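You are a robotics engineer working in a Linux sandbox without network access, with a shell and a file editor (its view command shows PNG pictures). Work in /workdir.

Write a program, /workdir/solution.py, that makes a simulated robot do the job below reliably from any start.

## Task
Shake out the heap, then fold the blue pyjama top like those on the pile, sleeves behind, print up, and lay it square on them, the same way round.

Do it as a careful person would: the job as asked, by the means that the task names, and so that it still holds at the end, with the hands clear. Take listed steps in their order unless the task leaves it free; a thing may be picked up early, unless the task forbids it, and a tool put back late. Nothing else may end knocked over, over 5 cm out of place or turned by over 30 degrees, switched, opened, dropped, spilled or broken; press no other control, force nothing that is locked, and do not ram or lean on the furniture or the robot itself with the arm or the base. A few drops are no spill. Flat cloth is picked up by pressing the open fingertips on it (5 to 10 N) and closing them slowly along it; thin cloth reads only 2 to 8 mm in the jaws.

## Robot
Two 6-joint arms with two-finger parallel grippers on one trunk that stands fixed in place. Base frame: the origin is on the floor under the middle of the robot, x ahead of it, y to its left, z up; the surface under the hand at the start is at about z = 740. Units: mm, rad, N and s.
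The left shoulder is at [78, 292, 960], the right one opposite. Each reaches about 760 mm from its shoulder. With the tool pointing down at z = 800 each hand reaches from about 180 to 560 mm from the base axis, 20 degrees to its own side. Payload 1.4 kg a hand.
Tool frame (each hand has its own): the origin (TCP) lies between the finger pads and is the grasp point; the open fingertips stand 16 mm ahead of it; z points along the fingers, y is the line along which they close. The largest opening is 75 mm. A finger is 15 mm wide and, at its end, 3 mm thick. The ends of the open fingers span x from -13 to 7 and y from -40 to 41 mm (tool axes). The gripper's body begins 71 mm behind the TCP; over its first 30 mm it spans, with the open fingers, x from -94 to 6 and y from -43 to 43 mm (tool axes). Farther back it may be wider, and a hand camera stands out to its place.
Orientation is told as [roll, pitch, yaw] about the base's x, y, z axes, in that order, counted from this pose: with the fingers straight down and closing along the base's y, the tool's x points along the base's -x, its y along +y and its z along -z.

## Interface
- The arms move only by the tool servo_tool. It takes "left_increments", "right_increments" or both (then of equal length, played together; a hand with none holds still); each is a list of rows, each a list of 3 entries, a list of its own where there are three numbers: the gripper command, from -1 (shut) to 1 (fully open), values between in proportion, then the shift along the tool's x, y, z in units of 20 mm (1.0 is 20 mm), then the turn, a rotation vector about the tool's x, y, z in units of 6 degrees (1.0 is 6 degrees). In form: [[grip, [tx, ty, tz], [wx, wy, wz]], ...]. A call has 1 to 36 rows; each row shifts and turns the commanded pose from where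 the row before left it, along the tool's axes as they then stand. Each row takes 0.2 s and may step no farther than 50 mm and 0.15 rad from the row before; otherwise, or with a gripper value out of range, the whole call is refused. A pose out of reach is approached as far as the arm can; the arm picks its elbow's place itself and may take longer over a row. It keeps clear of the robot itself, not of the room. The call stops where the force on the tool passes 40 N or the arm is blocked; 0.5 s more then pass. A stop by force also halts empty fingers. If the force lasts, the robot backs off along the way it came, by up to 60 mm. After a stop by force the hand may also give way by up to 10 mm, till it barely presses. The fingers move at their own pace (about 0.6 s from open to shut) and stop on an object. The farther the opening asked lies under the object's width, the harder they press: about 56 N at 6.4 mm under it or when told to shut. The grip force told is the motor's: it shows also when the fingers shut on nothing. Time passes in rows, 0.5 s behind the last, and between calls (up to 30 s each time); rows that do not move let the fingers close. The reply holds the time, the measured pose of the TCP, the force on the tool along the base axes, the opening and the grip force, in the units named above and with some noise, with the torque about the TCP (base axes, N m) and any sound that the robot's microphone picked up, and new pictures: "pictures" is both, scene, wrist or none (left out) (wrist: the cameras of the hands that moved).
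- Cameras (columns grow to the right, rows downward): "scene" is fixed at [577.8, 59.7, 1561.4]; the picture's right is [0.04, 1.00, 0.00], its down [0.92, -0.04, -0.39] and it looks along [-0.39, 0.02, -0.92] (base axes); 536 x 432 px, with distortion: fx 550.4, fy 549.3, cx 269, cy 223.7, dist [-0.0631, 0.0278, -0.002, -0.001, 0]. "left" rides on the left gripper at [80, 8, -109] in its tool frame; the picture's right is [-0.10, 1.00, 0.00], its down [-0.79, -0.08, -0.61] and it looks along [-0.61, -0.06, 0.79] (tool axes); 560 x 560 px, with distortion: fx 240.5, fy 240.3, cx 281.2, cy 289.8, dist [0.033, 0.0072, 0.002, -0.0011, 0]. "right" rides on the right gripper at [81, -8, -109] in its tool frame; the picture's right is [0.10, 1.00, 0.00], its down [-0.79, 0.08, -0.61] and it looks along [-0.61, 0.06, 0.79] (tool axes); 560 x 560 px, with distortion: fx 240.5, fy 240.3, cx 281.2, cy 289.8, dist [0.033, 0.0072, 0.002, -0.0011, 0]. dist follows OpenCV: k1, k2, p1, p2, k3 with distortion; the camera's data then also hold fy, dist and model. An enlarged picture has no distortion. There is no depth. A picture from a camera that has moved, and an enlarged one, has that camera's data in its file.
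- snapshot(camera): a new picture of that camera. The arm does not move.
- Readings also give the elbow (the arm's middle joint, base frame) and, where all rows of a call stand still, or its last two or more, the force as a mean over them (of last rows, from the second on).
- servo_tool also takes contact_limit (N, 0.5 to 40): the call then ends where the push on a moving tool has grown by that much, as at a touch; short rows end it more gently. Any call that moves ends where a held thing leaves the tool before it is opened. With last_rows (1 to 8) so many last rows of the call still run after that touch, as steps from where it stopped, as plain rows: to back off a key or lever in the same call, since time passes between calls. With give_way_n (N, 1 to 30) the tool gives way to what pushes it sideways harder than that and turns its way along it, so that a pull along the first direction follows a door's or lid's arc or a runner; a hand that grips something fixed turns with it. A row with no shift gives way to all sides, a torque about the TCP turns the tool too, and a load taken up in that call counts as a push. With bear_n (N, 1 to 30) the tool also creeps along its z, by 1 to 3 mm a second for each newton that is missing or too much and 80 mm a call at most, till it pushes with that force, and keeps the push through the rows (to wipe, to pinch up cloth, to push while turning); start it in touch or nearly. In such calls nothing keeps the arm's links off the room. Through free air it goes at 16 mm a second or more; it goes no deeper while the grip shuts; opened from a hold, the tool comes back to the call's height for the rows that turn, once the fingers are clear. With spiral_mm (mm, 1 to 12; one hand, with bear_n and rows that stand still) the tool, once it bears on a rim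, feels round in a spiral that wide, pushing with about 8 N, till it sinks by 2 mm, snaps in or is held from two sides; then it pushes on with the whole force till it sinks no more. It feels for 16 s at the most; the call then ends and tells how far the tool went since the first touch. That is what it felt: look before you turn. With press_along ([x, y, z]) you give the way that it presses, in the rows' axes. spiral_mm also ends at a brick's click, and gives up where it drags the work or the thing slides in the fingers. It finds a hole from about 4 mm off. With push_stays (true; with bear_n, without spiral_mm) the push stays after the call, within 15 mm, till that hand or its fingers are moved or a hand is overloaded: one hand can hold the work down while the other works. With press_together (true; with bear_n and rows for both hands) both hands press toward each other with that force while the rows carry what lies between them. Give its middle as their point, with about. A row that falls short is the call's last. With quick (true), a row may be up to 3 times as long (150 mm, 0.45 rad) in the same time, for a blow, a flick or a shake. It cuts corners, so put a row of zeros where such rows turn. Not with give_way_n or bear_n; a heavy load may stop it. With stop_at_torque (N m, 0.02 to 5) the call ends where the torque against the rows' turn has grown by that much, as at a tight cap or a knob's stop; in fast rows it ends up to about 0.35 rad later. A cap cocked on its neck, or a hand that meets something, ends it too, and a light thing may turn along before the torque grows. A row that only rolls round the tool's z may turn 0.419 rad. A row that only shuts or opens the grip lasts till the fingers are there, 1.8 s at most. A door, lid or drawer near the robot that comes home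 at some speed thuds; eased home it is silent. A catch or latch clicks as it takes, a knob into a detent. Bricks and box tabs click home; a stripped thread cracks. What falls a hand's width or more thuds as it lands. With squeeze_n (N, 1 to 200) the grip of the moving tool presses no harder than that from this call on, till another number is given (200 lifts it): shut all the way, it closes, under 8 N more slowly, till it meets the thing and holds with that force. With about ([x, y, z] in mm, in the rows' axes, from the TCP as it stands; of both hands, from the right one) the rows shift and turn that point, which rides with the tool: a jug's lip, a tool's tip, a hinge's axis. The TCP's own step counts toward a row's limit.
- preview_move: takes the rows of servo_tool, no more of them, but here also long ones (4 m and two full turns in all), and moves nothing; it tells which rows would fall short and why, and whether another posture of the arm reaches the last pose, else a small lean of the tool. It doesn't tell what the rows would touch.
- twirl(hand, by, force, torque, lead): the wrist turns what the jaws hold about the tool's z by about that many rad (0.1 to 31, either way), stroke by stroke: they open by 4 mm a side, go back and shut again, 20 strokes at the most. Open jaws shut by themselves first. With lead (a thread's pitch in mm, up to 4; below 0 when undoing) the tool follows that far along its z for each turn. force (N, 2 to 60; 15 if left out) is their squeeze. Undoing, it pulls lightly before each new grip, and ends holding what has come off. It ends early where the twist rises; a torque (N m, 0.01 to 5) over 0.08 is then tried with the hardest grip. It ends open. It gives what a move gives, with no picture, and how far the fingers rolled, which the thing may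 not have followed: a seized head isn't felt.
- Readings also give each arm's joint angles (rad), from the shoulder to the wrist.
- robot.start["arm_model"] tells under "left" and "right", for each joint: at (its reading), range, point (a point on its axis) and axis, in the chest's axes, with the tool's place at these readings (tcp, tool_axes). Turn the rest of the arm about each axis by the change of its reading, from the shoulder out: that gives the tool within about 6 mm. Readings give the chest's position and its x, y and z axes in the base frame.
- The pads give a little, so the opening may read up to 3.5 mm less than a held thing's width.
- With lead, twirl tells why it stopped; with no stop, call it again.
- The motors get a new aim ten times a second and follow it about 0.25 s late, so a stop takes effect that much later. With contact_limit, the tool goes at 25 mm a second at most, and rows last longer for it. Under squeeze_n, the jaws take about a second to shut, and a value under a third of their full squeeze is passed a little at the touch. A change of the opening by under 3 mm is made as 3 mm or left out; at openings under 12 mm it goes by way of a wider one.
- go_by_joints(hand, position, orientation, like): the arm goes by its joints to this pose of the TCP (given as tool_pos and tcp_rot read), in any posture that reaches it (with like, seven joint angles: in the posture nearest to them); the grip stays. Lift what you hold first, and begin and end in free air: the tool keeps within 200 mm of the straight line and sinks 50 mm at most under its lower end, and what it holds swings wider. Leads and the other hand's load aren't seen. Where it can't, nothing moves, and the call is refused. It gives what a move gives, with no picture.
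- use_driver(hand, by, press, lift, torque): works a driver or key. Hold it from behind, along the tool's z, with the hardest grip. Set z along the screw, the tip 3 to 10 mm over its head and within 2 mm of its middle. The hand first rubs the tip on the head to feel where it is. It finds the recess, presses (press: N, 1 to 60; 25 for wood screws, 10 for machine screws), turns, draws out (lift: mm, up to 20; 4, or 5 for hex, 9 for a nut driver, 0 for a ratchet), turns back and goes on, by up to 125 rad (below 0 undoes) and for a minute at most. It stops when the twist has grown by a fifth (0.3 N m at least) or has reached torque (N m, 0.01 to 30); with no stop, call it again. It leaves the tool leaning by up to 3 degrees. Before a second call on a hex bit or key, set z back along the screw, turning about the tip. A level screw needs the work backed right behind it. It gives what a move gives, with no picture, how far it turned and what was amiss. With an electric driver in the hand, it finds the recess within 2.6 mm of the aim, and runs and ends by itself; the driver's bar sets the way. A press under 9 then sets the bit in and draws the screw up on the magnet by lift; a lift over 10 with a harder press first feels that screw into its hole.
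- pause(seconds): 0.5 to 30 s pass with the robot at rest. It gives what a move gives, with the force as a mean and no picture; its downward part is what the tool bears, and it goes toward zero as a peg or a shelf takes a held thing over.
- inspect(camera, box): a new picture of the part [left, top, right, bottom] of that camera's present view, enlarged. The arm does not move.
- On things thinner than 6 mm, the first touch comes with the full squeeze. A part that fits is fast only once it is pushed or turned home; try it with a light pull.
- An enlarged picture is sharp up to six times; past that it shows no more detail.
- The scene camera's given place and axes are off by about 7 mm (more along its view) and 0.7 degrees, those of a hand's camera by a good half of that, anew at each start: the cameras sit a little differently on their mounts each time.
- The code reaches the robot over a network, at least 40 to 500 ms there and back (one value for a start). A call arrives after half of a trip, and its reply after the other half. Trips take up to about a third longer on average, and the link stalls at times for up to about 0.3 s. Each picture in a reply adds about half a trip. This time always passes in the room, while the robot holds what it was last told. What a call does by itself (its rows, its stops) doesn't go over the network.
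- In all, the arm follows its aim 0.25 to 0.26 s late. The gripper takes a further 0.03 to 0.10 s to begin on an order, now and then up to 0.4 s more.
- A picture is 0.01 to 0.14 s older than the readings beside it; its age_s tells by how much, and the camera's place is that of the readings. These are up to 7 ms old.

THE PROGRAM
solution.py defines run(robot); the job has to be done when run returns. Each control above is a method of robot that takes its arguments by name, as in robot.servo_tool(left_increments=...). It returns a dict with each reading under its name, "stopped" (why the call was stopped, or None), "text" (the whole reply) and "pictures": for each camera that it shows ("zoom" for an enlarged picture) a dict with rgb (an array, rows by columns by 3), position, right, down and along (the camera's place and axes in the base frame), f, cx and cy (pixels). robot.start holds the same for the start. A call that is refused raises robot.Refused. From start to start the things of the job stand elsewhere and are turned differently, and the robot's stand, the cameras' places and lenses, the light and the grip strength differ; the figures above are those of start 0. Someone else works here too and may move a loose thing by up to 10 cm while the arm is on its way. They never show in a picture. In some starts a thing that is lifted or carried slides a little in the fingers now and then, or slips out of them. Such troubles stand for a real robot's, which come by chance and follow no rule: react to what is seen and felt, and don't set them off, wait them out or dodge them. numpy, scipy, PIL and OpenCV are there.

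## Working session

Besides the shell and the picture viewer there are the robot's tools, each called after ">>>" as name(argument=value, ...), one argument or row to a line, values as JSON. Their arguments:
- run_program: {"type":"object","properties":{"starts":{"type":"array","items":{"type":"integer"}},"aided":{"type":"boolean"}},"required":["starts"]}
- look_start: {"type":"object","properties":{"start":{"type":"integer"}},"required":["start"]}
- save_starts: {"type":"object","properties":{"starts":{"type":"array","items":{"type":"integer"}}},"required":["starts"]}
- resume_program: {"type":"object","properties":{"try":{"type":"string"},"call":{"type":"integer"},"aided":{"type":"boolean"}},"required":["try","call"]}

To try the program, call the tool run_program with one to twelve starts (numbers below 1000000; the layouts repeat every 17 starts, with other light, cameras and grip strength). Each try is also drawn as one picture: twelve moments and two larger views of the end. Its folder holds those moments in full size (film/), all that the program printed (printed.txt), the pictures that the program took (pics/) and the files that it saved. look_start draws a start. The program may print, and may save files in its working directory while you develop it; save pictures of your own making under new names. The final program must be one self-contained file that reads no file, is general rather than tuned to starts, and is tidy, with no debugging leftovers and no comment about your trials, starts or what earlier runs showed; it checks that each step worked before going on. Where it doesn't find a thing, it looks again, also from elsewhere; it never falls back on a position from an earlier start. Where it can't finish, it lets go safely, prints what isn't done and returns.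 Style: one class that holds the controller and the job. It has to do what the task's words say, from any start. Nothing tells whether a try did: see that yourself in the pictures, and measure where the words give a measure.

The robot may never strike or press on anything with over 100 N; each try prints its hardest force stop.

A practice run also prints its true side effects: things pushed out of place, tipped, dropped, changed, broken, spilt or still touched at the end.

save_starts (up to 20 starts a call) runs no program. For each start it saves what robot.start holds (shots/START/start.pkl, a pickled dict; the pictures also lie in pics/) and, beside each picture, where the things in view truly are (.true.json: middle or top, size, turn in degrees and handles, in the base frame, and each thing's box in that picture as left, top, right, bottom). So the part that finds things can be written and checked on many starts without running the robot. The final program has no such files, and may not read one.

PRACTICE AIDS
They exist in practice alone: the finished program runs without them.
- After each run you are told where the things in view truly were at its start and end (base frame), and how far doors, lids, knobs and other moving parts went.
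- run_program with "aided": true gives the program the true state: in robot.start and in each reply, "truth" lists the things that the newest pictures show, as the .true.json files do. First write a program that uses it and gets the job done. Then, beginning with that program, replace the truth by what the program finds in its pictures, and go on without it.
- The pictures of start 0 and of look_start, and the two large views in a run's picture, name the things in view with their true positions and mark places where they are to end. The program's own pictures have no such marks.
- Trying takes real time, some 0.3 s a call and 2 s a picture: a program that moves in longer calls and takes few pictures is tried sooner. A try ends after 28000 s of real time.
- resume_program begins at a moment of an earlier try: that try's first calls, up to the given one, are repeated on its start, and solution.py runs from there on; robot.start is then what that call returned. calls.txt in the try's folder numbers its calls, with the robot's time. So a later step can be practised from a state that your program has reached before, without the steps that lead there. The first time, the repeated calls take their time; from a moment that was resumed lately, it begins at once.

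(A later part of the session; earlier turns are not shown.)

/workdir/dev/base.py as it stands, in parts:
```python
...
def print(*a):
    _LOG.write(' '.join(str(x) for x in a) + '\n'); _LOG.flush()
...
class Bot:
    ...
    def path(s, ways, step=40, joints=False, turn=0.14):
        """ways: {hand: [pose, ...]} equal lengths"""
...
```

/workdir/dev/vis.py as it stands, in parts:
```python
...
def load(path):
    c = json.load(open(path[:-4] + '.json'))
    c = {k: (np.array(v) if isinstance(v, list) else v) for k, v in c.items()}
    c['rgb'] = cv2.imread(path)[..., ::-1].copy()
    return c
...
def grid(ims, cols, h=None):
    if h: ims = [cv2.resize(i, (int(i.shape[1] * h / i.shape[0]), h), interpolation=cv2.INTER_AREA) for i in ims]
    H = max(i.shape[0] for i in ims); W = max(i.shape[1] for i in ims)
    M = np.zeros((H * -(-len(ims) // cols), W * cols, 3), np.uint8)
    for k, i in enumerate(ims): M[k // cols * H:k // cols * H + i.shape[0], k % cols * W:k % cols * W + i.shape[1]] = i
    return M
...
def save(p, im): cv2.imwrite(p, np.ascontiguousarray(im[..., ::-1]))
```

View /workdir/tmp/a.png

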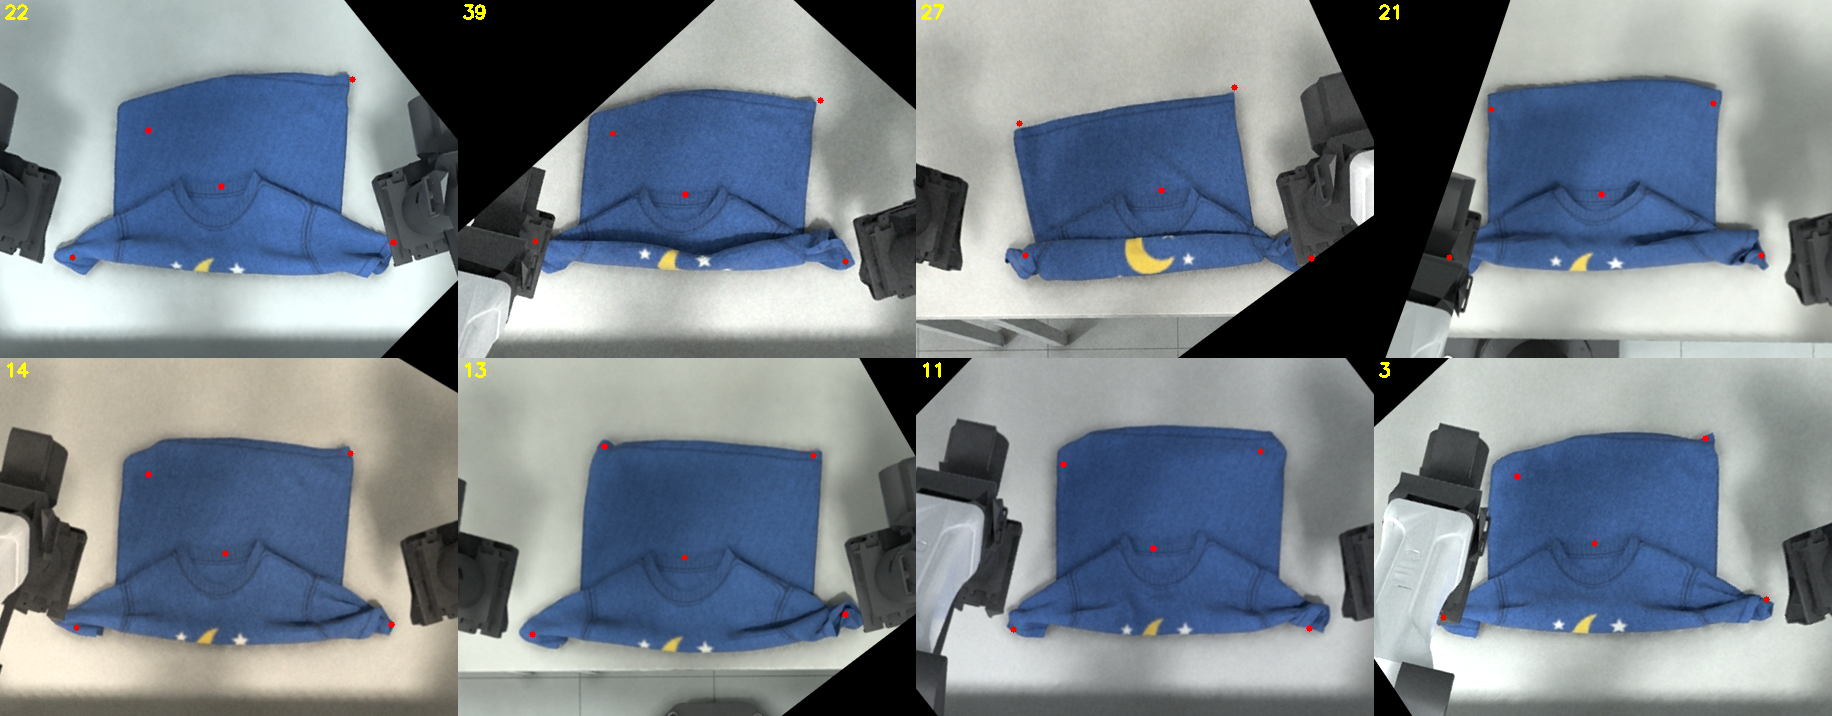

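```bash
cd /workdir
cat > dev/sfm.py <<'E'
import sys; sys.path.insert(0,'dev')
from vis import *
import pickle
from scipy.spatial.transform import Rotation as Rot
from scipy.optimize import least_squares
def rays(c, uv):
    K=np.array([[c['f'],0,c['cx']],[0,c.get('fy',c['f']),c['cy']],[0,0,1]])
    return cv2.undistortPoints(uv.reshape(-1,1,2).astype(float),K,c.get('dist',np.zeros(5))).reshape(-1,2)
def Rc(c):
    u,_,vt=np.linalg.svd(np.array([c['right'],c['down'],c['along']]).T); return u@vt
run=sys.argv[1]
cams=[]
for h in ('left','right'):
    for k,f in enumerate(sorted(glob.glob(f'{run}/pics/*_{h}.png'))[1:17]):
        c=load(f); c['h']=h; c['read']=pickle.load(open(f'{run}/read{k:02d}.pkl','rb')); cams.append(c)
save('tmp/a.png',grid([c['rgb'] for c in cams[:6]+cams[16:22]],6,h=300))
sift=cv2.SIFT_create(3000,contrastThreshold=0.008)
for c in cams:
    g=cv2.cvtColor(c['rgb'],cv2.COLOR_RGB2GRAY)
    m=(cv2.erode((cv2.GaussianBlur(c['rgb'].max(-1),(0,0),2)>65).astype(np.uint8),np.ones((9,9))))
    kp,d=sift.detectAndCompute(g,m); c['xy']=rays(c,np.array([k.pt for k in kp])); c['d']=np.sqrt(d/d.sum(1,keepdims=True))
print([len(c['xy']) for c in cams])
M=[]
for i,a in enumerate(cams):
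    for j,b in enumerate(cams[:i]):
        S=a['d']@b['d'].T; k=np.argsort(-S,1)[:,:2]; r=np.arange(len(S)); d=np.sqrt(np.maximum(2-2*S[r[:,None],k],0))
        ok=(d[:,0]<0.75*d[:,1])&(S.argmax(0)[k[:,0]]==r)
        x,y=a['xy'][ok],b['xy'][k[ok,0]]
        u=np.c_[x,np.ones(len(x))]@Rc(a).T; v=np.c_[y,np.ones(len(y))]@Rc(b).T
        u/=np.linalg.norm(u,axis=1)[:,None]; v/=np.linalg.norm(v,axis=1)[:,None]
        t=b['position']-a['position']; t=t/np.linalg.norm(t)
        ok=np.abs(np.cross(u,v)@t)<0.12
        if ok.sum()>=12:
            E,inl=cv2.findEssentialMat(x[ok],y[ok],np.eye(3),cv2.RANSAC,0.999,1.2/240)
            if inl is not None and inl.sum()>=12: inl=inl.ravel()>0; M.append((i,j,x[ok][inl],y[ok][inl]))
print(len(M),sum(len(m[2]) for m in M), 'cross',sum(len(m[2]) for m in M if cams[m[0]]['h']!=cams[m[1]]['h']))
for c in cams: c.pop('d'); c.pop('rgb'); c['R']=Rc(c)
pickle.dump((cams,M),open('tmp/sfm_%s.pkl'%run.split('start')[1],'wb'))
E
for s in 4 5 8; do python3 dev/sfm.py runs/009_start$s; done
```

```text
[454, 574, 527, 609, 398, 659, 617, 592, 610, 506, 576, 568, 453, 506, 529, 602, 430, 479, 352, 530, 363, 604, 450, 473, 541, 492, 627, 454, 517, 527, 362, 514]
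159 3330 cross 569
[629, 660, 885, 799, 641, 749, 626, 884, 923, 681, 678, 714, 803, 730, 693, 812, 401, 419, 210, 312, 349, 421, 378, 464, 505, 416, 572, 441, 422, 436, 320, 463]
80 1452 cross 217
[398, 507, 422, 456, 364, 547, 377, 592, 662, 416, 472, 482, 452, 344, 438, 477, 485, 436, 516, 490, 357, 467, 427, 463, 481, 580, 562, 524, 486, 440, 443, 471]
103 2134 cross 162
```

View /workdir/tmp/a.png

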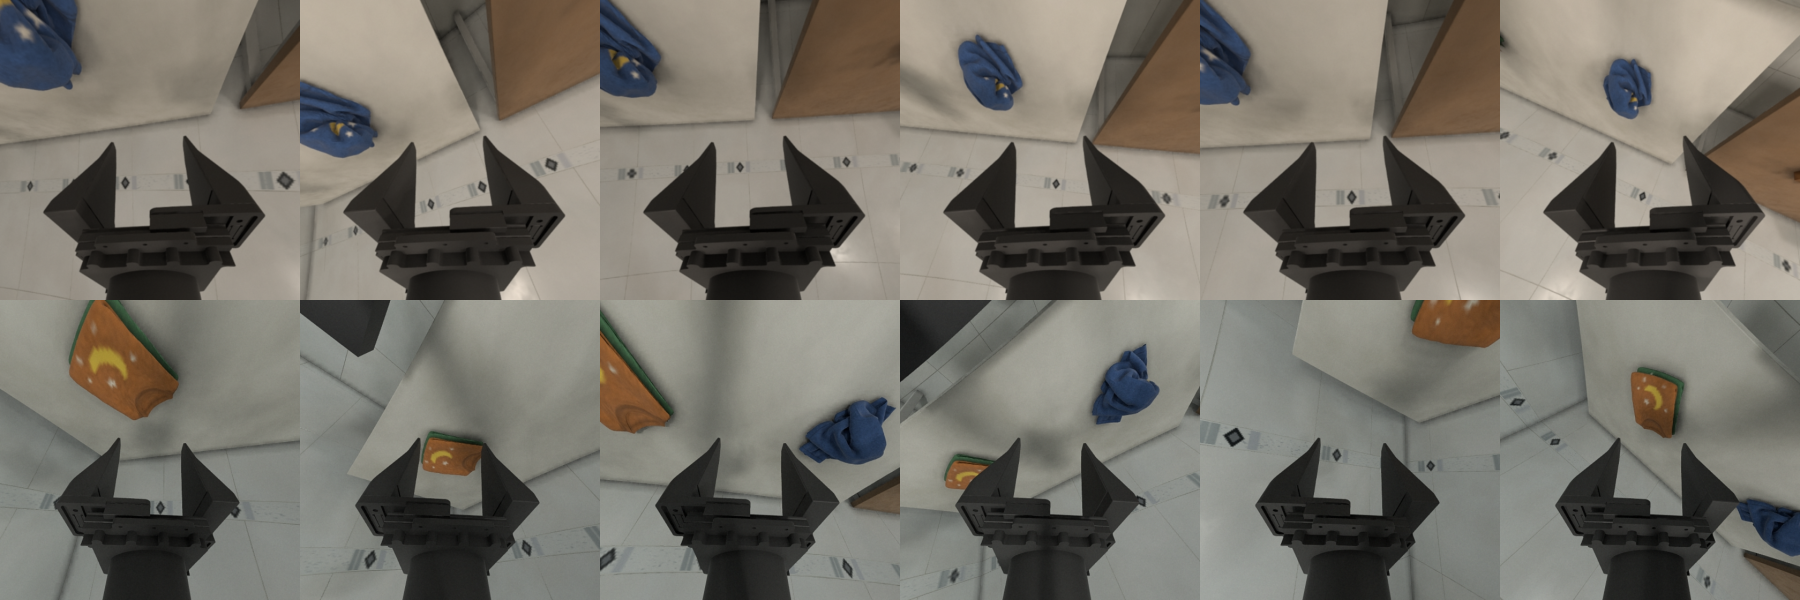

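```bash
cd /workdir; ls; ls dev runs | head -80; cat dev/base.py
```

```text
dev
log.txt
pics
runs
shots
solution.py
start0
tmp
dev:
base.py
exp1.py
kin.py
sfm.py
show.py
vis.py

runs:
002_start1
003_start0
004_start0
004_start1
004_start10
004_start11
004_start2
004_start3
004_start4
004_start5
004_start6
004_start7
004_start8
004_start9
005_start4
006_start0
006_start10
006_start13
006_start5
007_start0
007_start10
007_start11
007_start13
007_start14
007_start4
007_start5
007_start8
008_start0
008_start10
008_start11
008_start12
008_start13
008_start14
008_start15
008_start3
008_start4
008_start5
008_start6
008_start8
009_start10
009_start11
009_start13
009_start14
009_start21
009_start22
009_start27
009_start3
009_start39
009_start4
009_start5
009_start8
import numpy as np, cv2, time, pickle
from scipy.spatial.transform import Rotation as Rot

_LOG = open('log.txt', 'w')
def print(*a):
    _LOG.write(' '.join(str(x) for x in a) + '\n'); _LOG.flush()
R0 = np.diag([-1.0, 1.0, -1.0])
HANDS = ('left', 'right')
def rpy2R(r): return Rot.from_euler('xyz', r).as_matrix() @ R0
def R2rpy(R): return Rot.from_matrix(R @ R0).as_euler('xyz')
def Rz(d):
    c, s = np.cos(np.radians(d)), np.sin(np.radians(d)); return np.array([[c, -s, 0], [s, c, 0], [0, 0, 1]])
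def Ry(d):
    c, s = np.cos(np.radians(d)), np.sin(np.radians(d)); return np.array([[c, 0, s], [0, 1, 0], [-s, 0, c]])
def Rx(d):
    c, s = np.cos(np.radians(d)), np.sin(np.radians(d)); return np.array([[1, 0, 0], [0, c, -s], [0, s, c]])
def ori(head=0.0, tilt=0.0, spin=0.0):
    """fingers lean by tilt toward heading head; spin about the fingers (ccw from above)"""
    return Rz(head) @ Ry(-tilt) @ Rz(spin) @ R0
BASE = {'left': np.array([60., 300., 960.]), 'right': np.array([60., -300., 960.])}
LO = np.array([-2.58, -1.535, 0.6, -1.535, 0.035, -2.059]); HI = np.array([2.58, 2.059, 3.054, 1.535, 3.106, 2.059])
def ik(h, p, R):
    w = np.asarray(p, float) - R @ np.array([44., 0, 166.3]) - BASE[h]
    q0 = np.arctan2(w[1], w[0]); A = Rz(-np.degrees(q0)); z = A @ R[:, 2]; w = A @ w
    lat = np.arcsin(np.clip(z[1], -1, 1)); pit = np.arctan2(z[0], -z[2])
    u = w[0] - 20 - 73.9 * np.sin(pit); v = w[2] + 73.9 * np.cos(pit)
    d = np.hypot(u, v); L1, L2 = 264., 252.24
    c = (L1 * L1 + d * d - L2 * L2) / (2 * L1 * d)
    if abs(c) > 1: return None
    a1 = np.arctan2(v, u) + np.arccos(c)
    a2 = np.arctan2(v - L1 * np.sin(a1), u - L1 * np.cos(a1)) - 0.24018
    q1 = np.pi / 2 - a1; q2 = -a2 - q1 + np.pi / 2
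    q3 = np.pi / 2 + a2 - pit
    B = (Ry(-np.degrees(pit)) @ Rx(np.degrees(lat))).T @ A @ R @ R0
    return np.array([q0, q1, q2, q3, np.pi / 2 + lat, np.arctan2(B[1, 0], B[0, 0])])
def fk(h, q):
    pit = np.pi - q[1] - q[2] - q[3]; a1 = np.pi / 2 - q[1]; a2 = np.pi / 2 - q[1] - q[2] + 0.24018
    A = Rz(np.degrees(q[0]))
    w = np.array([20 + 264 * np.cos(a1) + 252.24 * np.cos(a2) + 73.9 * np.sin(pit), 0, 264 * np.sin(a1) + 252.24 * np.sin(a2) - 73.9 * np.cos(pit)])
    R = A @ Ry(-np.degrees(pit)) @ Rx(np.degrees(q[4] - np.pi / 2)) @ Rz(np.degrees(q[5])) @ R0
    return BASE[h] + A @ w + R @ np.array([44., 0, 166.3]), R
def margin(h, p, R):
    q = ik(h, p, R)
    return -9 if q is None else float(np.minimum(q - LO, HI - q).min())
def radial(h, r, az, z, tilt, spin=0):
    return np.array([BASE[h][0] + r * np.cos(np.radians(az)), BASE[h][1] + r * np.sin(np.radians(az)), z]), ori(az, tilt, spin)

KNOWN = ['t', 'chest position', 'chest axes'] + [h + '_' + k for h in HANDS for k in ('tool_pos', 'tcp_rot', 'ft_force', 'moment', 'finger_gap', 'gripper_force', 'joint angles', 'elbow', 'mean force')]
def unit(a): return np.array([np.cos(np.radians(a)), np.sin(np.radians(a))])
def angle(v): return np.degrees(np.arctan2(v[1], v[0]))
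def wrap(a, p=360): return (a + p / 2) % p - p / 2
def P3(xy, z): return np.array([xy[0], xy[1], z], float)
def azim(h, p): return angle(np.asarray(p)[:2] - BASE[h][:2])
def lean(h, p, head, t0=0, m=0.06):
    for t in range(int(t0), 131, 2):
        if margin(h, p, ori(head, t)) > m: return np.array(p, float), ori(head, t)
    print('NO POSE', h, p, head); return np.array(p, float), ori(head, t0)
def gap(mm): return mm / 37.5 - 1
class Bot:
    def __init__(s, robot):
        s.r = robot; s.last = robot.start
        s.grip = {h: 1.0 if robot.start[h+'_finger_gap'] > 60 else -1.0 if robot.start[h+'_gripper_force'] > 3 else gap(robot.start[h+'_finger_gap']) for h in HANDS}
        s.cmd = {h: s.pose(h) for h in HANDS}
    def pose(s, h):
        return np.array(s.last[h+'_tool_pos'], float), rpy2R(s.last[h+'_tcp_rot'])
    def rows(s, p, R, path):
        out = []
        for q, Q, g in path:
            out.append([float(g), (R.T @ (q - p) / 20).tolist(), (Rot.from_matrix(R.T @ Q).as_rotvec() / np.radians(6)).tolist()])
            p, R = q, Q
        return out
    def play(s, paths, **kw):
        n = len(next(iter(paths.values())))
        if n > 36:
            s.play({h: p[:n // 2] for h, p in paths.items()}, **{k: v for k, v in kw.items() if k != 'pictures'})
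            return s.play({h: p[n // 2:] for h, p in paths.items()}, **kw)
        args = {h+'_increments': s.rows(*s.cmd[h], path) for h, path in paths.items()}
        t = time.time()
        s.last = s.r.servo_tool(**args, **kw)
        s.log(paths, t)
        for h, path in paths.items():
            s.cmd[h] = path[-1][:2]; s.grip[h] = path[-1][2]
            if s.last['stopped'] or 'out of reach' in s.last['text']: s.cmd[h] = s.pose(h)
        return s.last
    def log(s, paths, t):
        L = s.last
        print('t %.1f real %.1f' % (L['t'], time.time() - t), L['stopped'] or '', [l for l in L['text'].split('\n') if l.split(':')[0] not in KNOWN and 'joints allow' not in l] or '')
        for h, path in paths.items():
            print('   ', h, 'cmd', np.round(path[-1][0]), 'err', np.round(s.pose(h)[0] - path[-1][0], 1), np.round(np.degrees(Rot.from_matrix(s.pose(h)[1] @ path[-1][1].T).as_rotvec()), 1), 'F', L[h+'_ft_force'], 'gap', L[h+'_finger_gap'])
    def path(s, ways, step=40, joints=False, turn=0.14):
        """ways: {hand: [pose, ...]} equal lengths"""
        out = {h: [] for h in ways}; cur = {h: s.cmd[h] for h in ways}
        for k in range(len(next(iter(ways.values())))):
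            n = 1
            while True:
                seg = {}; ok = True
                for h in ways:
                    p, R = cur[h]; q, Q = ways[h][k][:2]; q = np.array(q, float)
                    g = ways[h][k][2] if len(ways[h][k]) > 2 else s.grip[h]
                    if joints:
                        a, b = ik(h, p, R), ik(h, q, Q)
                        seg[h] = [fk(h, a + (b - a) * i / n) + (g,) for i in range(1, n + 1)]
                    else:
                        rv = Rot.from_matrix(R.T @ Q).as_rotvec()
                        seg[h] = [(p + (q - p) * i / n, R @ Rot.from_rotvec(rv * i / n).as_matrix(), g) for i in range(1, n + 1)]
                    for g, t, w in s.rows(p, R, seg[h]):
                        if np.linalg.norm(t) * 20 > step or np.linalg.norm(w) * np.radians(6) > turn: ok = False
                if ok: break
                n += 1
            for h in ways: out[h] += seg[h]; cur[h] = seg[h][-1][:2]
        return out
    def go(s, step=45, joints=False, hold=0, **kw):
        ways = {h: kw.pop(h) for h in HANDS if h in kw}
        ways = {h: w if isinstance(w, list) else [w] for h, w in ways.items()}
        paths = s.path(ways, step, joints, 0.42 if kw.get('quick') else 0.14)
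        return s.play({h: p + [p[-1]] * hold for h, p in paths.items()}, **kw)
    def jaws(s, n=1, **kw):
        g = {h: kw.pop(h) for h in HANDS if h in kw}
        return s.play({h: [s.cmd[h] + (v,)] * n for h, v in g.items()}, **kw)
    def pinch(s, hands, mode=0, depth=14, force=6, **kw):
        paths = {}
        for h in hands:
            p, R = s.cmd[h]; g = s.grip[h]; dz = np.array([0, 0, 1.])
            if mode == 0:
                paths[h] = [(p - dz * depth * k, R, g) for k in (.5, .8, .9)] + [(p - dz * depth * .9, R, -1)]
            elif mode == 1:
                paths[h] = [(p - dz * depth * k, R, g) for k in (.5, .7)] + [(p - dz * (depth * .7 + 1.1 * (k + 1)), R, v) for k, v in enumerate(np.linspace(g, -1, 6)[1:])]
                paths[h] += [paths[h][-1]]
            else:
                paths[h] = [(p, R, g)] * 4 + [(p, R, -1)]
        if mode < 2: return s.play(paths, **kw)
        s.play(paths, bear_n=force, **kw)
        for h in hands:
            p, R = s.pose(h); c, C = s.cmd[h]; z = C[:, 2]
            s.cmd[h] = (c + z * ((p - c) @ z + 12), C)
    def take(s, g, width=40, hover=70, **kw):
        up = lambda g, d: (g[0] - d * g[1][:, 2], g[1])
        for h in g: s.grip[h] = gap(width)
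        s.go(**{h: [up(g[h], hover), g[h]] for h in g})
        s.pinch(list(g), **kw)
    def shake(s, hands, d, n=3, **kw):
        d = np.array(d, float)
        s.play({h: [(s.cmd[h][0] + k * d, s.cmd[h][1], -1) for k in [1, 0] * n] for h in hands}, quick=True, **kw)
    def release(s, hands, width=35, up=80, **kw):
        s.jaws(1, **{h: gap(width) for h in hands})
        s.go(**{h: (s.cmd[h][0] - up * s.cmd[h][1][:, 2], s.cmd[h][1]) for h in hands}, **kw)
    def park(s, **kw):
        s.go(left=radial('left', 200, -25, 1110, 32), right=radial('right', 200, 25, 1110, 32), joints=True, **kw)
    def zoom(s, h, box=(110, 0, 450, 340)):
        return s.r.inspect(camera=h, box=list(box))['pictures']['zoom']
    def T(s):
        return next((t for t in s.last.get('truth', []) if t['name'].startswith('blue')), None)
    def truth(s):
        t = s.T()
        if t: print('   T open', t.get('lies_open'), 'c', t['centre'], 'top', t.get('top_z'), 'own', np.array(t['own_corners']).astype(int).tolist(), 'neck', t['neck'])
CENTRES = [(461,95),(393,-330),(428,15),(360,139),(475,56),(436,78),(521,175),(496,72),(493,34),(443,264),(433,95),(452,57),(547,114),(455,94),(373,100),(399,142),(383,-106)]
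def layout(robot):
    c = robot.start['truth'][0]['centre'][:2]
    return int(np.argmin(np.linalg.norm(np.array(CENTRES) - c, axis=1)))
def heap_frame(T):
    C = np.array(T['own_corners'])[:, :2]; a = angle(C[3] - C[2]) - 121.7
    return lambda x, y: np.array(T['centre'][:2]) + Rz(a)[:2, :2] @ (np.array([x, y]) - [461, 95]), a

def startno():
    import os
    return int(os.getcwd().split('start')[-1].split('_')[0])
def own(b):
    T = b.T(); return np.array(T['own_corners'])[:, :2], np.array(T['neck'])[:2]
TIP = np.array([-3., 0, 16])
def tip(h, xy, z, head, t0=0, spin=0):
    for t in range(int(t0), 131, 2):
        R = ori(head, t, spin); p = P3(xy, z + 8 * np.sin(np.radians(t)) * (spin == 0)) - R @ TIP
        if min(margin(h, p, R), margin(h, p + [0, 0, 25], R)) > 0.06: return p, R
    print('NO POSE', h, xy, z, head); return p, R
def both(x, z, w, t, y=0, head=15):
    return dict(left=lean('left', [x, y + w / 2, z], -head, t), right=lean('right', [x, y - w / 2, z], head, t))
def seq(*ps): return {h: [p[h] for p in ps] for h in ps[0]}
def calib_views(b, n=16):
    rng = np.random.default_rng(1); heap = np.array(b.T()['centre'])
    for k in range(n):
        g = {}
        for h in HANDS:
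            while True:
                az = rng.uniform(-45, 20) if h == 'left' else rng.uniform(-70, 35)
                p, R = radial(h, rng.uniform(220, 480), az, rng.uniform(920, 1120), rng.uniform(0, 50), rng.uniform(-70, 70) * (k % 2))
                if margin(h, p, R) > 0.1 and p[0] > 200 and abs(p[1]) > 130: break
            g[h] = (p, R)
        b.go(**g, joints=True, hold=2, pictures='wrist')
        pickle.dump({k: v for k, v in b.last.items() if k != 'pictures'}, open('read%02d.pkl' % k, 'wb'))
```

```bash
cd /workdir; cat dev/exp1.py; cat dev/vis.py; cat dev/show.py; cat dev/sfm.py
```

```text
def unfold(b, mode, y0=0):
    F, a = heap_frame(b.T())
    b.take(dict(right=tip('right', F(530, 10), 745, a + 50, 10), left=tip('left', F(396, 178), 743, a - 100, 10)), width=50, hover=110, mode=mode)
    b.go(**{h: (b.cmd[h][0] - 110 * b.cmd[h][1][:, 2], b.cmd[h][1]) for h in HANDS})
    b.go(**seq(both(450, 1000, 400, 30), both(450, 1100, 490, 40))); b.truth()
    b.shake(HANDS, [0, 0, -80], 2)
    b.go(**seq(both(620, 1020, 490, 55), both(560, 900, 490, 40), both(420, 810, 490, 20), both(330, 775, 480, 5)), step=40); b.truth()
    b.release(HANDS, pictures='scene'); b.truth()
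    C, n = own(b)
    u = (C[0] - C[1]) / np.linalg.norm(C[0] - C[1]); v = np.array([u[1], -u[0]]); th = angle(v)
    b.take(dict(left=tip('left', C[0] + 12 * v, 743, th, 5), right=tip('right', C[1] + 10 * u + 25 * v, 743, th, 5)), mode=mode)
    w = 255
    b.go(**seq(both(500, 900, w, 30, head=0), both(400, 1200, w, 55, head=0))); b.truth()
    b.shake(HANDS, [0, 0, -80], 2); b.truth()
    b.go(**seq(both(260, 1150, w, 45, y0, head=0), both(300, 1020, w, 35, y0, head=0), both(450, 870, w, 25, y0, head=0), both(600, 765, w, 30, y0, head=0)), step=40); b.truth()
    b.release(HANDS); b.park(pictures='both'); b.truth()

def fold(b, picks, S, th, mode, width=40, lift=0.8, spin=0):
    """picks: {hand: ((s,t),(s,t))}"""
    b.take({h: tip(h, S(*p[0]), 744, th, 0, spin) for h, p in picks.items()}, width=width, mode=mode)
    ways = {}
    for h, (a, c) in picks.items():
        a, c = np.array(a, float), np.array(c, float); d = np.linalg.norm(c - a) / 2
        ways[h] = [tip(h, S(*(a + (c - a) * (1 - np.cos(k)) / 2)), 742 + 12 * k / np.pi + lift * d * np.sin(k), th, 0, spin) for k in np.linspace(0, np.pi, 7)[1:]]
    b.go(**ways, step=35); b.truth()
    b.release(list(picks), width=25)

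def run(robot):
    b = Bot(robot); N = startno(); V = VAR[N]; print(N, V)
    if V.get('cal'): calib_views(b); b.park()
    mode = V['mode']
    unfold(b, mode, -60)
    C, n = own(b); ax = (C[0] + C[1]) / 2 - n; th = angle(ax); v = unit(th); u = unit(th + 90)
    S = lambda s, t: n + (s - 28) * v + t * u
    for h, sg in (('left', 1), ('right', -1)):
        o = 'right' if h == 'left' else 'left'
        sl = ((125, 170 * sg), (125, 25 * sg)); hm = ((345, 150 * sg), (345, 45 * sg))
        if V['side'] == 0:
            fold(b, {h: sl}, S, th, mode); robot.snapshot(camera='scene'); fold(b, {h: hm}, S, th, mode)
        elif V['side'] == 1:
            fold(b, {h: hm, o: sl}, S, th, mode)
        else:
            fold(b, {h: ((185, 150 * sg), (185, 35 * sg))}, S, th, mode)
        b.park(pictures='both'); b.truth()
    if V['hem'] == 0: fold(b, {'right': ((372, 0), (90, 0))}, S, th, mode, width=75, lift=0.7)
    else: fold(b, {'right': ((372, -62), (90, -62)), 'left': ((372, 62), (90, 62))}, S, th, mode, width=35, lift=0.7)
    b.park(pictures='both'); b.truth()

VAR = {5: dict(mode=0, side=0, hem=0, cal=1), 22: dict(mode=1, side=1, hem=1), 39: dict(mode=2, side=2, hem=0),
       10: dict(mode=1, side=0, hem=1), 27: dict(mode=2, side=1, hem=0), 4: dict(mode=0, side=2, hem=1, cal=1),
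       21: dict(mode=2, side=0, hem=0), 8: dict(mode=0, side=1, hem=1, cal=1), 14: dict(mode=1, side=2, hem=0),
       13: dict(mode=0, side=0, hem=1), 11: dict(mode=1, side=0, hem=0), 3: dict(mode=2, side=0, hem=1)}
import numpy as np, cv2, json, glob, os
def load(path):
    c = json.load(open(path[:-4] + '.json'))
    c = {k: (np.array(v) if isinstance(v, list) else v) for k, v in c.items()}
    c['rgb'] = cv2.imread(path)[..., ::-1].copy()
    return c
def project(c, P):
    d = np.asarray(P, float) - c['position']
    z = d @ c['along']; zz = np.maximum(z, 1e-3)
    x = d @ c['right'] / zz; y = d @ c['down'] / zz
    bad = (z < 1) | (x * x + y * y > 4)
    if 'dist' in c:
        k1, k2, p1, p2, k3 = c['dist']; r2 = x * x + y * y; k = 1 + k1 * r2 + k2 * r2 * r2
        x, y = x * k + 2 * p1 * x * y + p2 * (r2 + 2 * x * x), y * k + p1 * (r2 + 2 * y * y) + 2 * p2 * x * y
    u = c['f'] * x + c['cx']; v = c.get('fy', c['f']) * y + c['cy']
    return np.stack([np.where(bad, -1e4, u), np.where(bad, -1e4, v)], -1)
def topdown(c, box, res, z=741, img=None):
    x1, x0, y1, y0 = box[1], box[0], box[3], box[2]
    X, Y = np.meshgrid(np.arange(x1, x0, -res), np.arange(y1, y0, -res), indexing='ij')
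    uv = project(c, np.stack([X, Y, np.full(X.shape, z)], -1)).astype(np.float32)
    return cv2.remap(c['rgb'] if img is None else img, uv[..., 0], uv[..., 1], cv2.INTER_LINEAR), uv
def grid(ims, cols, h=None):
    if h: ims = [cv2.resize(i, (int(i.shape[1] * h / i.shape[0]), h), interpolation=cv2.INTER_AREA) for i in ims]
    H = max(i.shape[0] for i in ims); W = max(i.shape[1] for i in ims)
    M = np.zeros((H * -(-len(ims) // cols), W * cols, 3), np.uint8)
    for k, i in enumerate(ims): M[k // cols * H:k // cols * H + i.shape[0], k % cols * W:k % cols * W + i.shape[1]] = i
    return M
def label(im, t):
    im = np.ascontiguousarray(im).copy(); cv2.putText(im, str(t), (4, 18), 0, 0.6, (255, 255, 0), 2); return im
def save(p, im): cv2.imwrite(p, np.ascontiguousarray(im[..., ::-1]))
import sys; sys.path.insert(0,'dev')
from vis import *
# usage: show.py cols height pattern[:slice] ...
cols,h=int(sys.argv[1]),int(sys.argv[2]); sel=[]
for a in sys.argv[3:]:
    pat,_,sl=a.partition('@'); fs=sorted(glob.glob('runs/'+pat))
    if sl: fs=eval('np.atleast_1d(np.array(fs)[%s])'%sl)
    sel+=list(fs)
save('tmp/a.png',grid([label(cv2.imread(f)[...,::-1],f[9:].replace('/pics','').replace('.png','').replace('start','')) for f in sel],cols,h=h))
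import sys; sys.path.insert(0,'dev')
from vis import *
import pickle
from scipy.spatial.transform import Rotation as Rot
from scipy.optimize import least_squares
def rays(c, uv):
    K=np.array([[c['f'],0,c['cx']],[0,c.get('fy',c['f']),c['cy']],[0,0,1]])
    return cv2.undistortPoints(uv.reshape(-1,1,2).astype(float),K,c.get('dist',np.zeros(5))).reshape(-1,2)
def Rc(c):
    u,_,vt=np.linalg.svd(np.array([c['right'],c['down'],c['along']]).T); return u@vt
run=sys.argv[1]
cams=[]
for h in ('left','right'):
    for k,f in enumerate(sorted(glob.glob(f'{run}/pics/*_{h}.png'))[1:17]):
        c=load(f); c['h']=h; c['read']=pickle.load(open(f'{run}/read{k:02d}.pkl','rb')); cams.append(c)
save('tmp/a.png',grid([c['rgb'] for c in cams[:6]+cams[16:22]],6,h=300))
sift=cv2.SIFT_create(3000,contrastThreshold=0.008)
for c in cams:
    g=cv2.cvtColor(c['rgb'],cv2.COLOR_RGB2GRAY)
    m=(cv2.erode((cv2.GaussianBlur(c['rgb'].max(-1),(0,0),2)>65).astype(np.uint8),np.ones((9,9))))
    kp,d=sift.detectAndCompute(g,m); c['xy']=rays(c,np.array([k.pt for k in kp])); c['d']=np.sqrt(d/d.sum(1,keepdims=True))
print([len(c['xy']) for c in cams])
M=[]
for i,a in enumerate(cams):
    for j,b in enumerate(cams[:i]):
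        S=a['d']@b['d'].T; k=np.argsort(-S,1)[:,:2]; r=np.arange(len(S)); d=np.sqrt(np.maximum(2-2*S[r[:,None],k],0))
        ok=(d[:,0]<0.75*d[:,1])&(S.argmax(0)[k[:,0]]==r)
        x,y=a['xy'][ok],b['xy'][k[ok,0]]
        u=np.c_[x,np.ones(len(x))]@Rc(a).T; v=np.c_[y,np.ones(len(y))]@Rc(b).T
        u/=np.linalg.norm(u,axis=1)[:,None]; v/=np.linalg.norm(v,axis=1)[:,None]
        t=b['position']-a['position']; t=t/np.linalg.norm(t)
        ok=np.abs(np.cross(u,v)@t)<0.12
        if ok.sum()>=12:
            E,inl=cv2.findEssentialMat(x[ok],y[ok],np.eye(3),cv2.RANSAC,0.999,1.2/240)
            if inl is not None and inl.sum()>=12: inl=inl.ravel()>0; M.append((i,j,x[ok][inl],y[ok][inl]))
print(len(M),sum(len(m[2]) for m in M), 'cross',sum(len(m[2]) for m in M if cams[m[0]]['h']!=cams[m[1]]['h']))
for c in cams: c.pop('d'); c.pop('rgb'); c['R']=Rc(c)
pickle.dump((cams,M),open('tmp/sfm_%s.pkl'%run.split('start')[1],'wb'))
```

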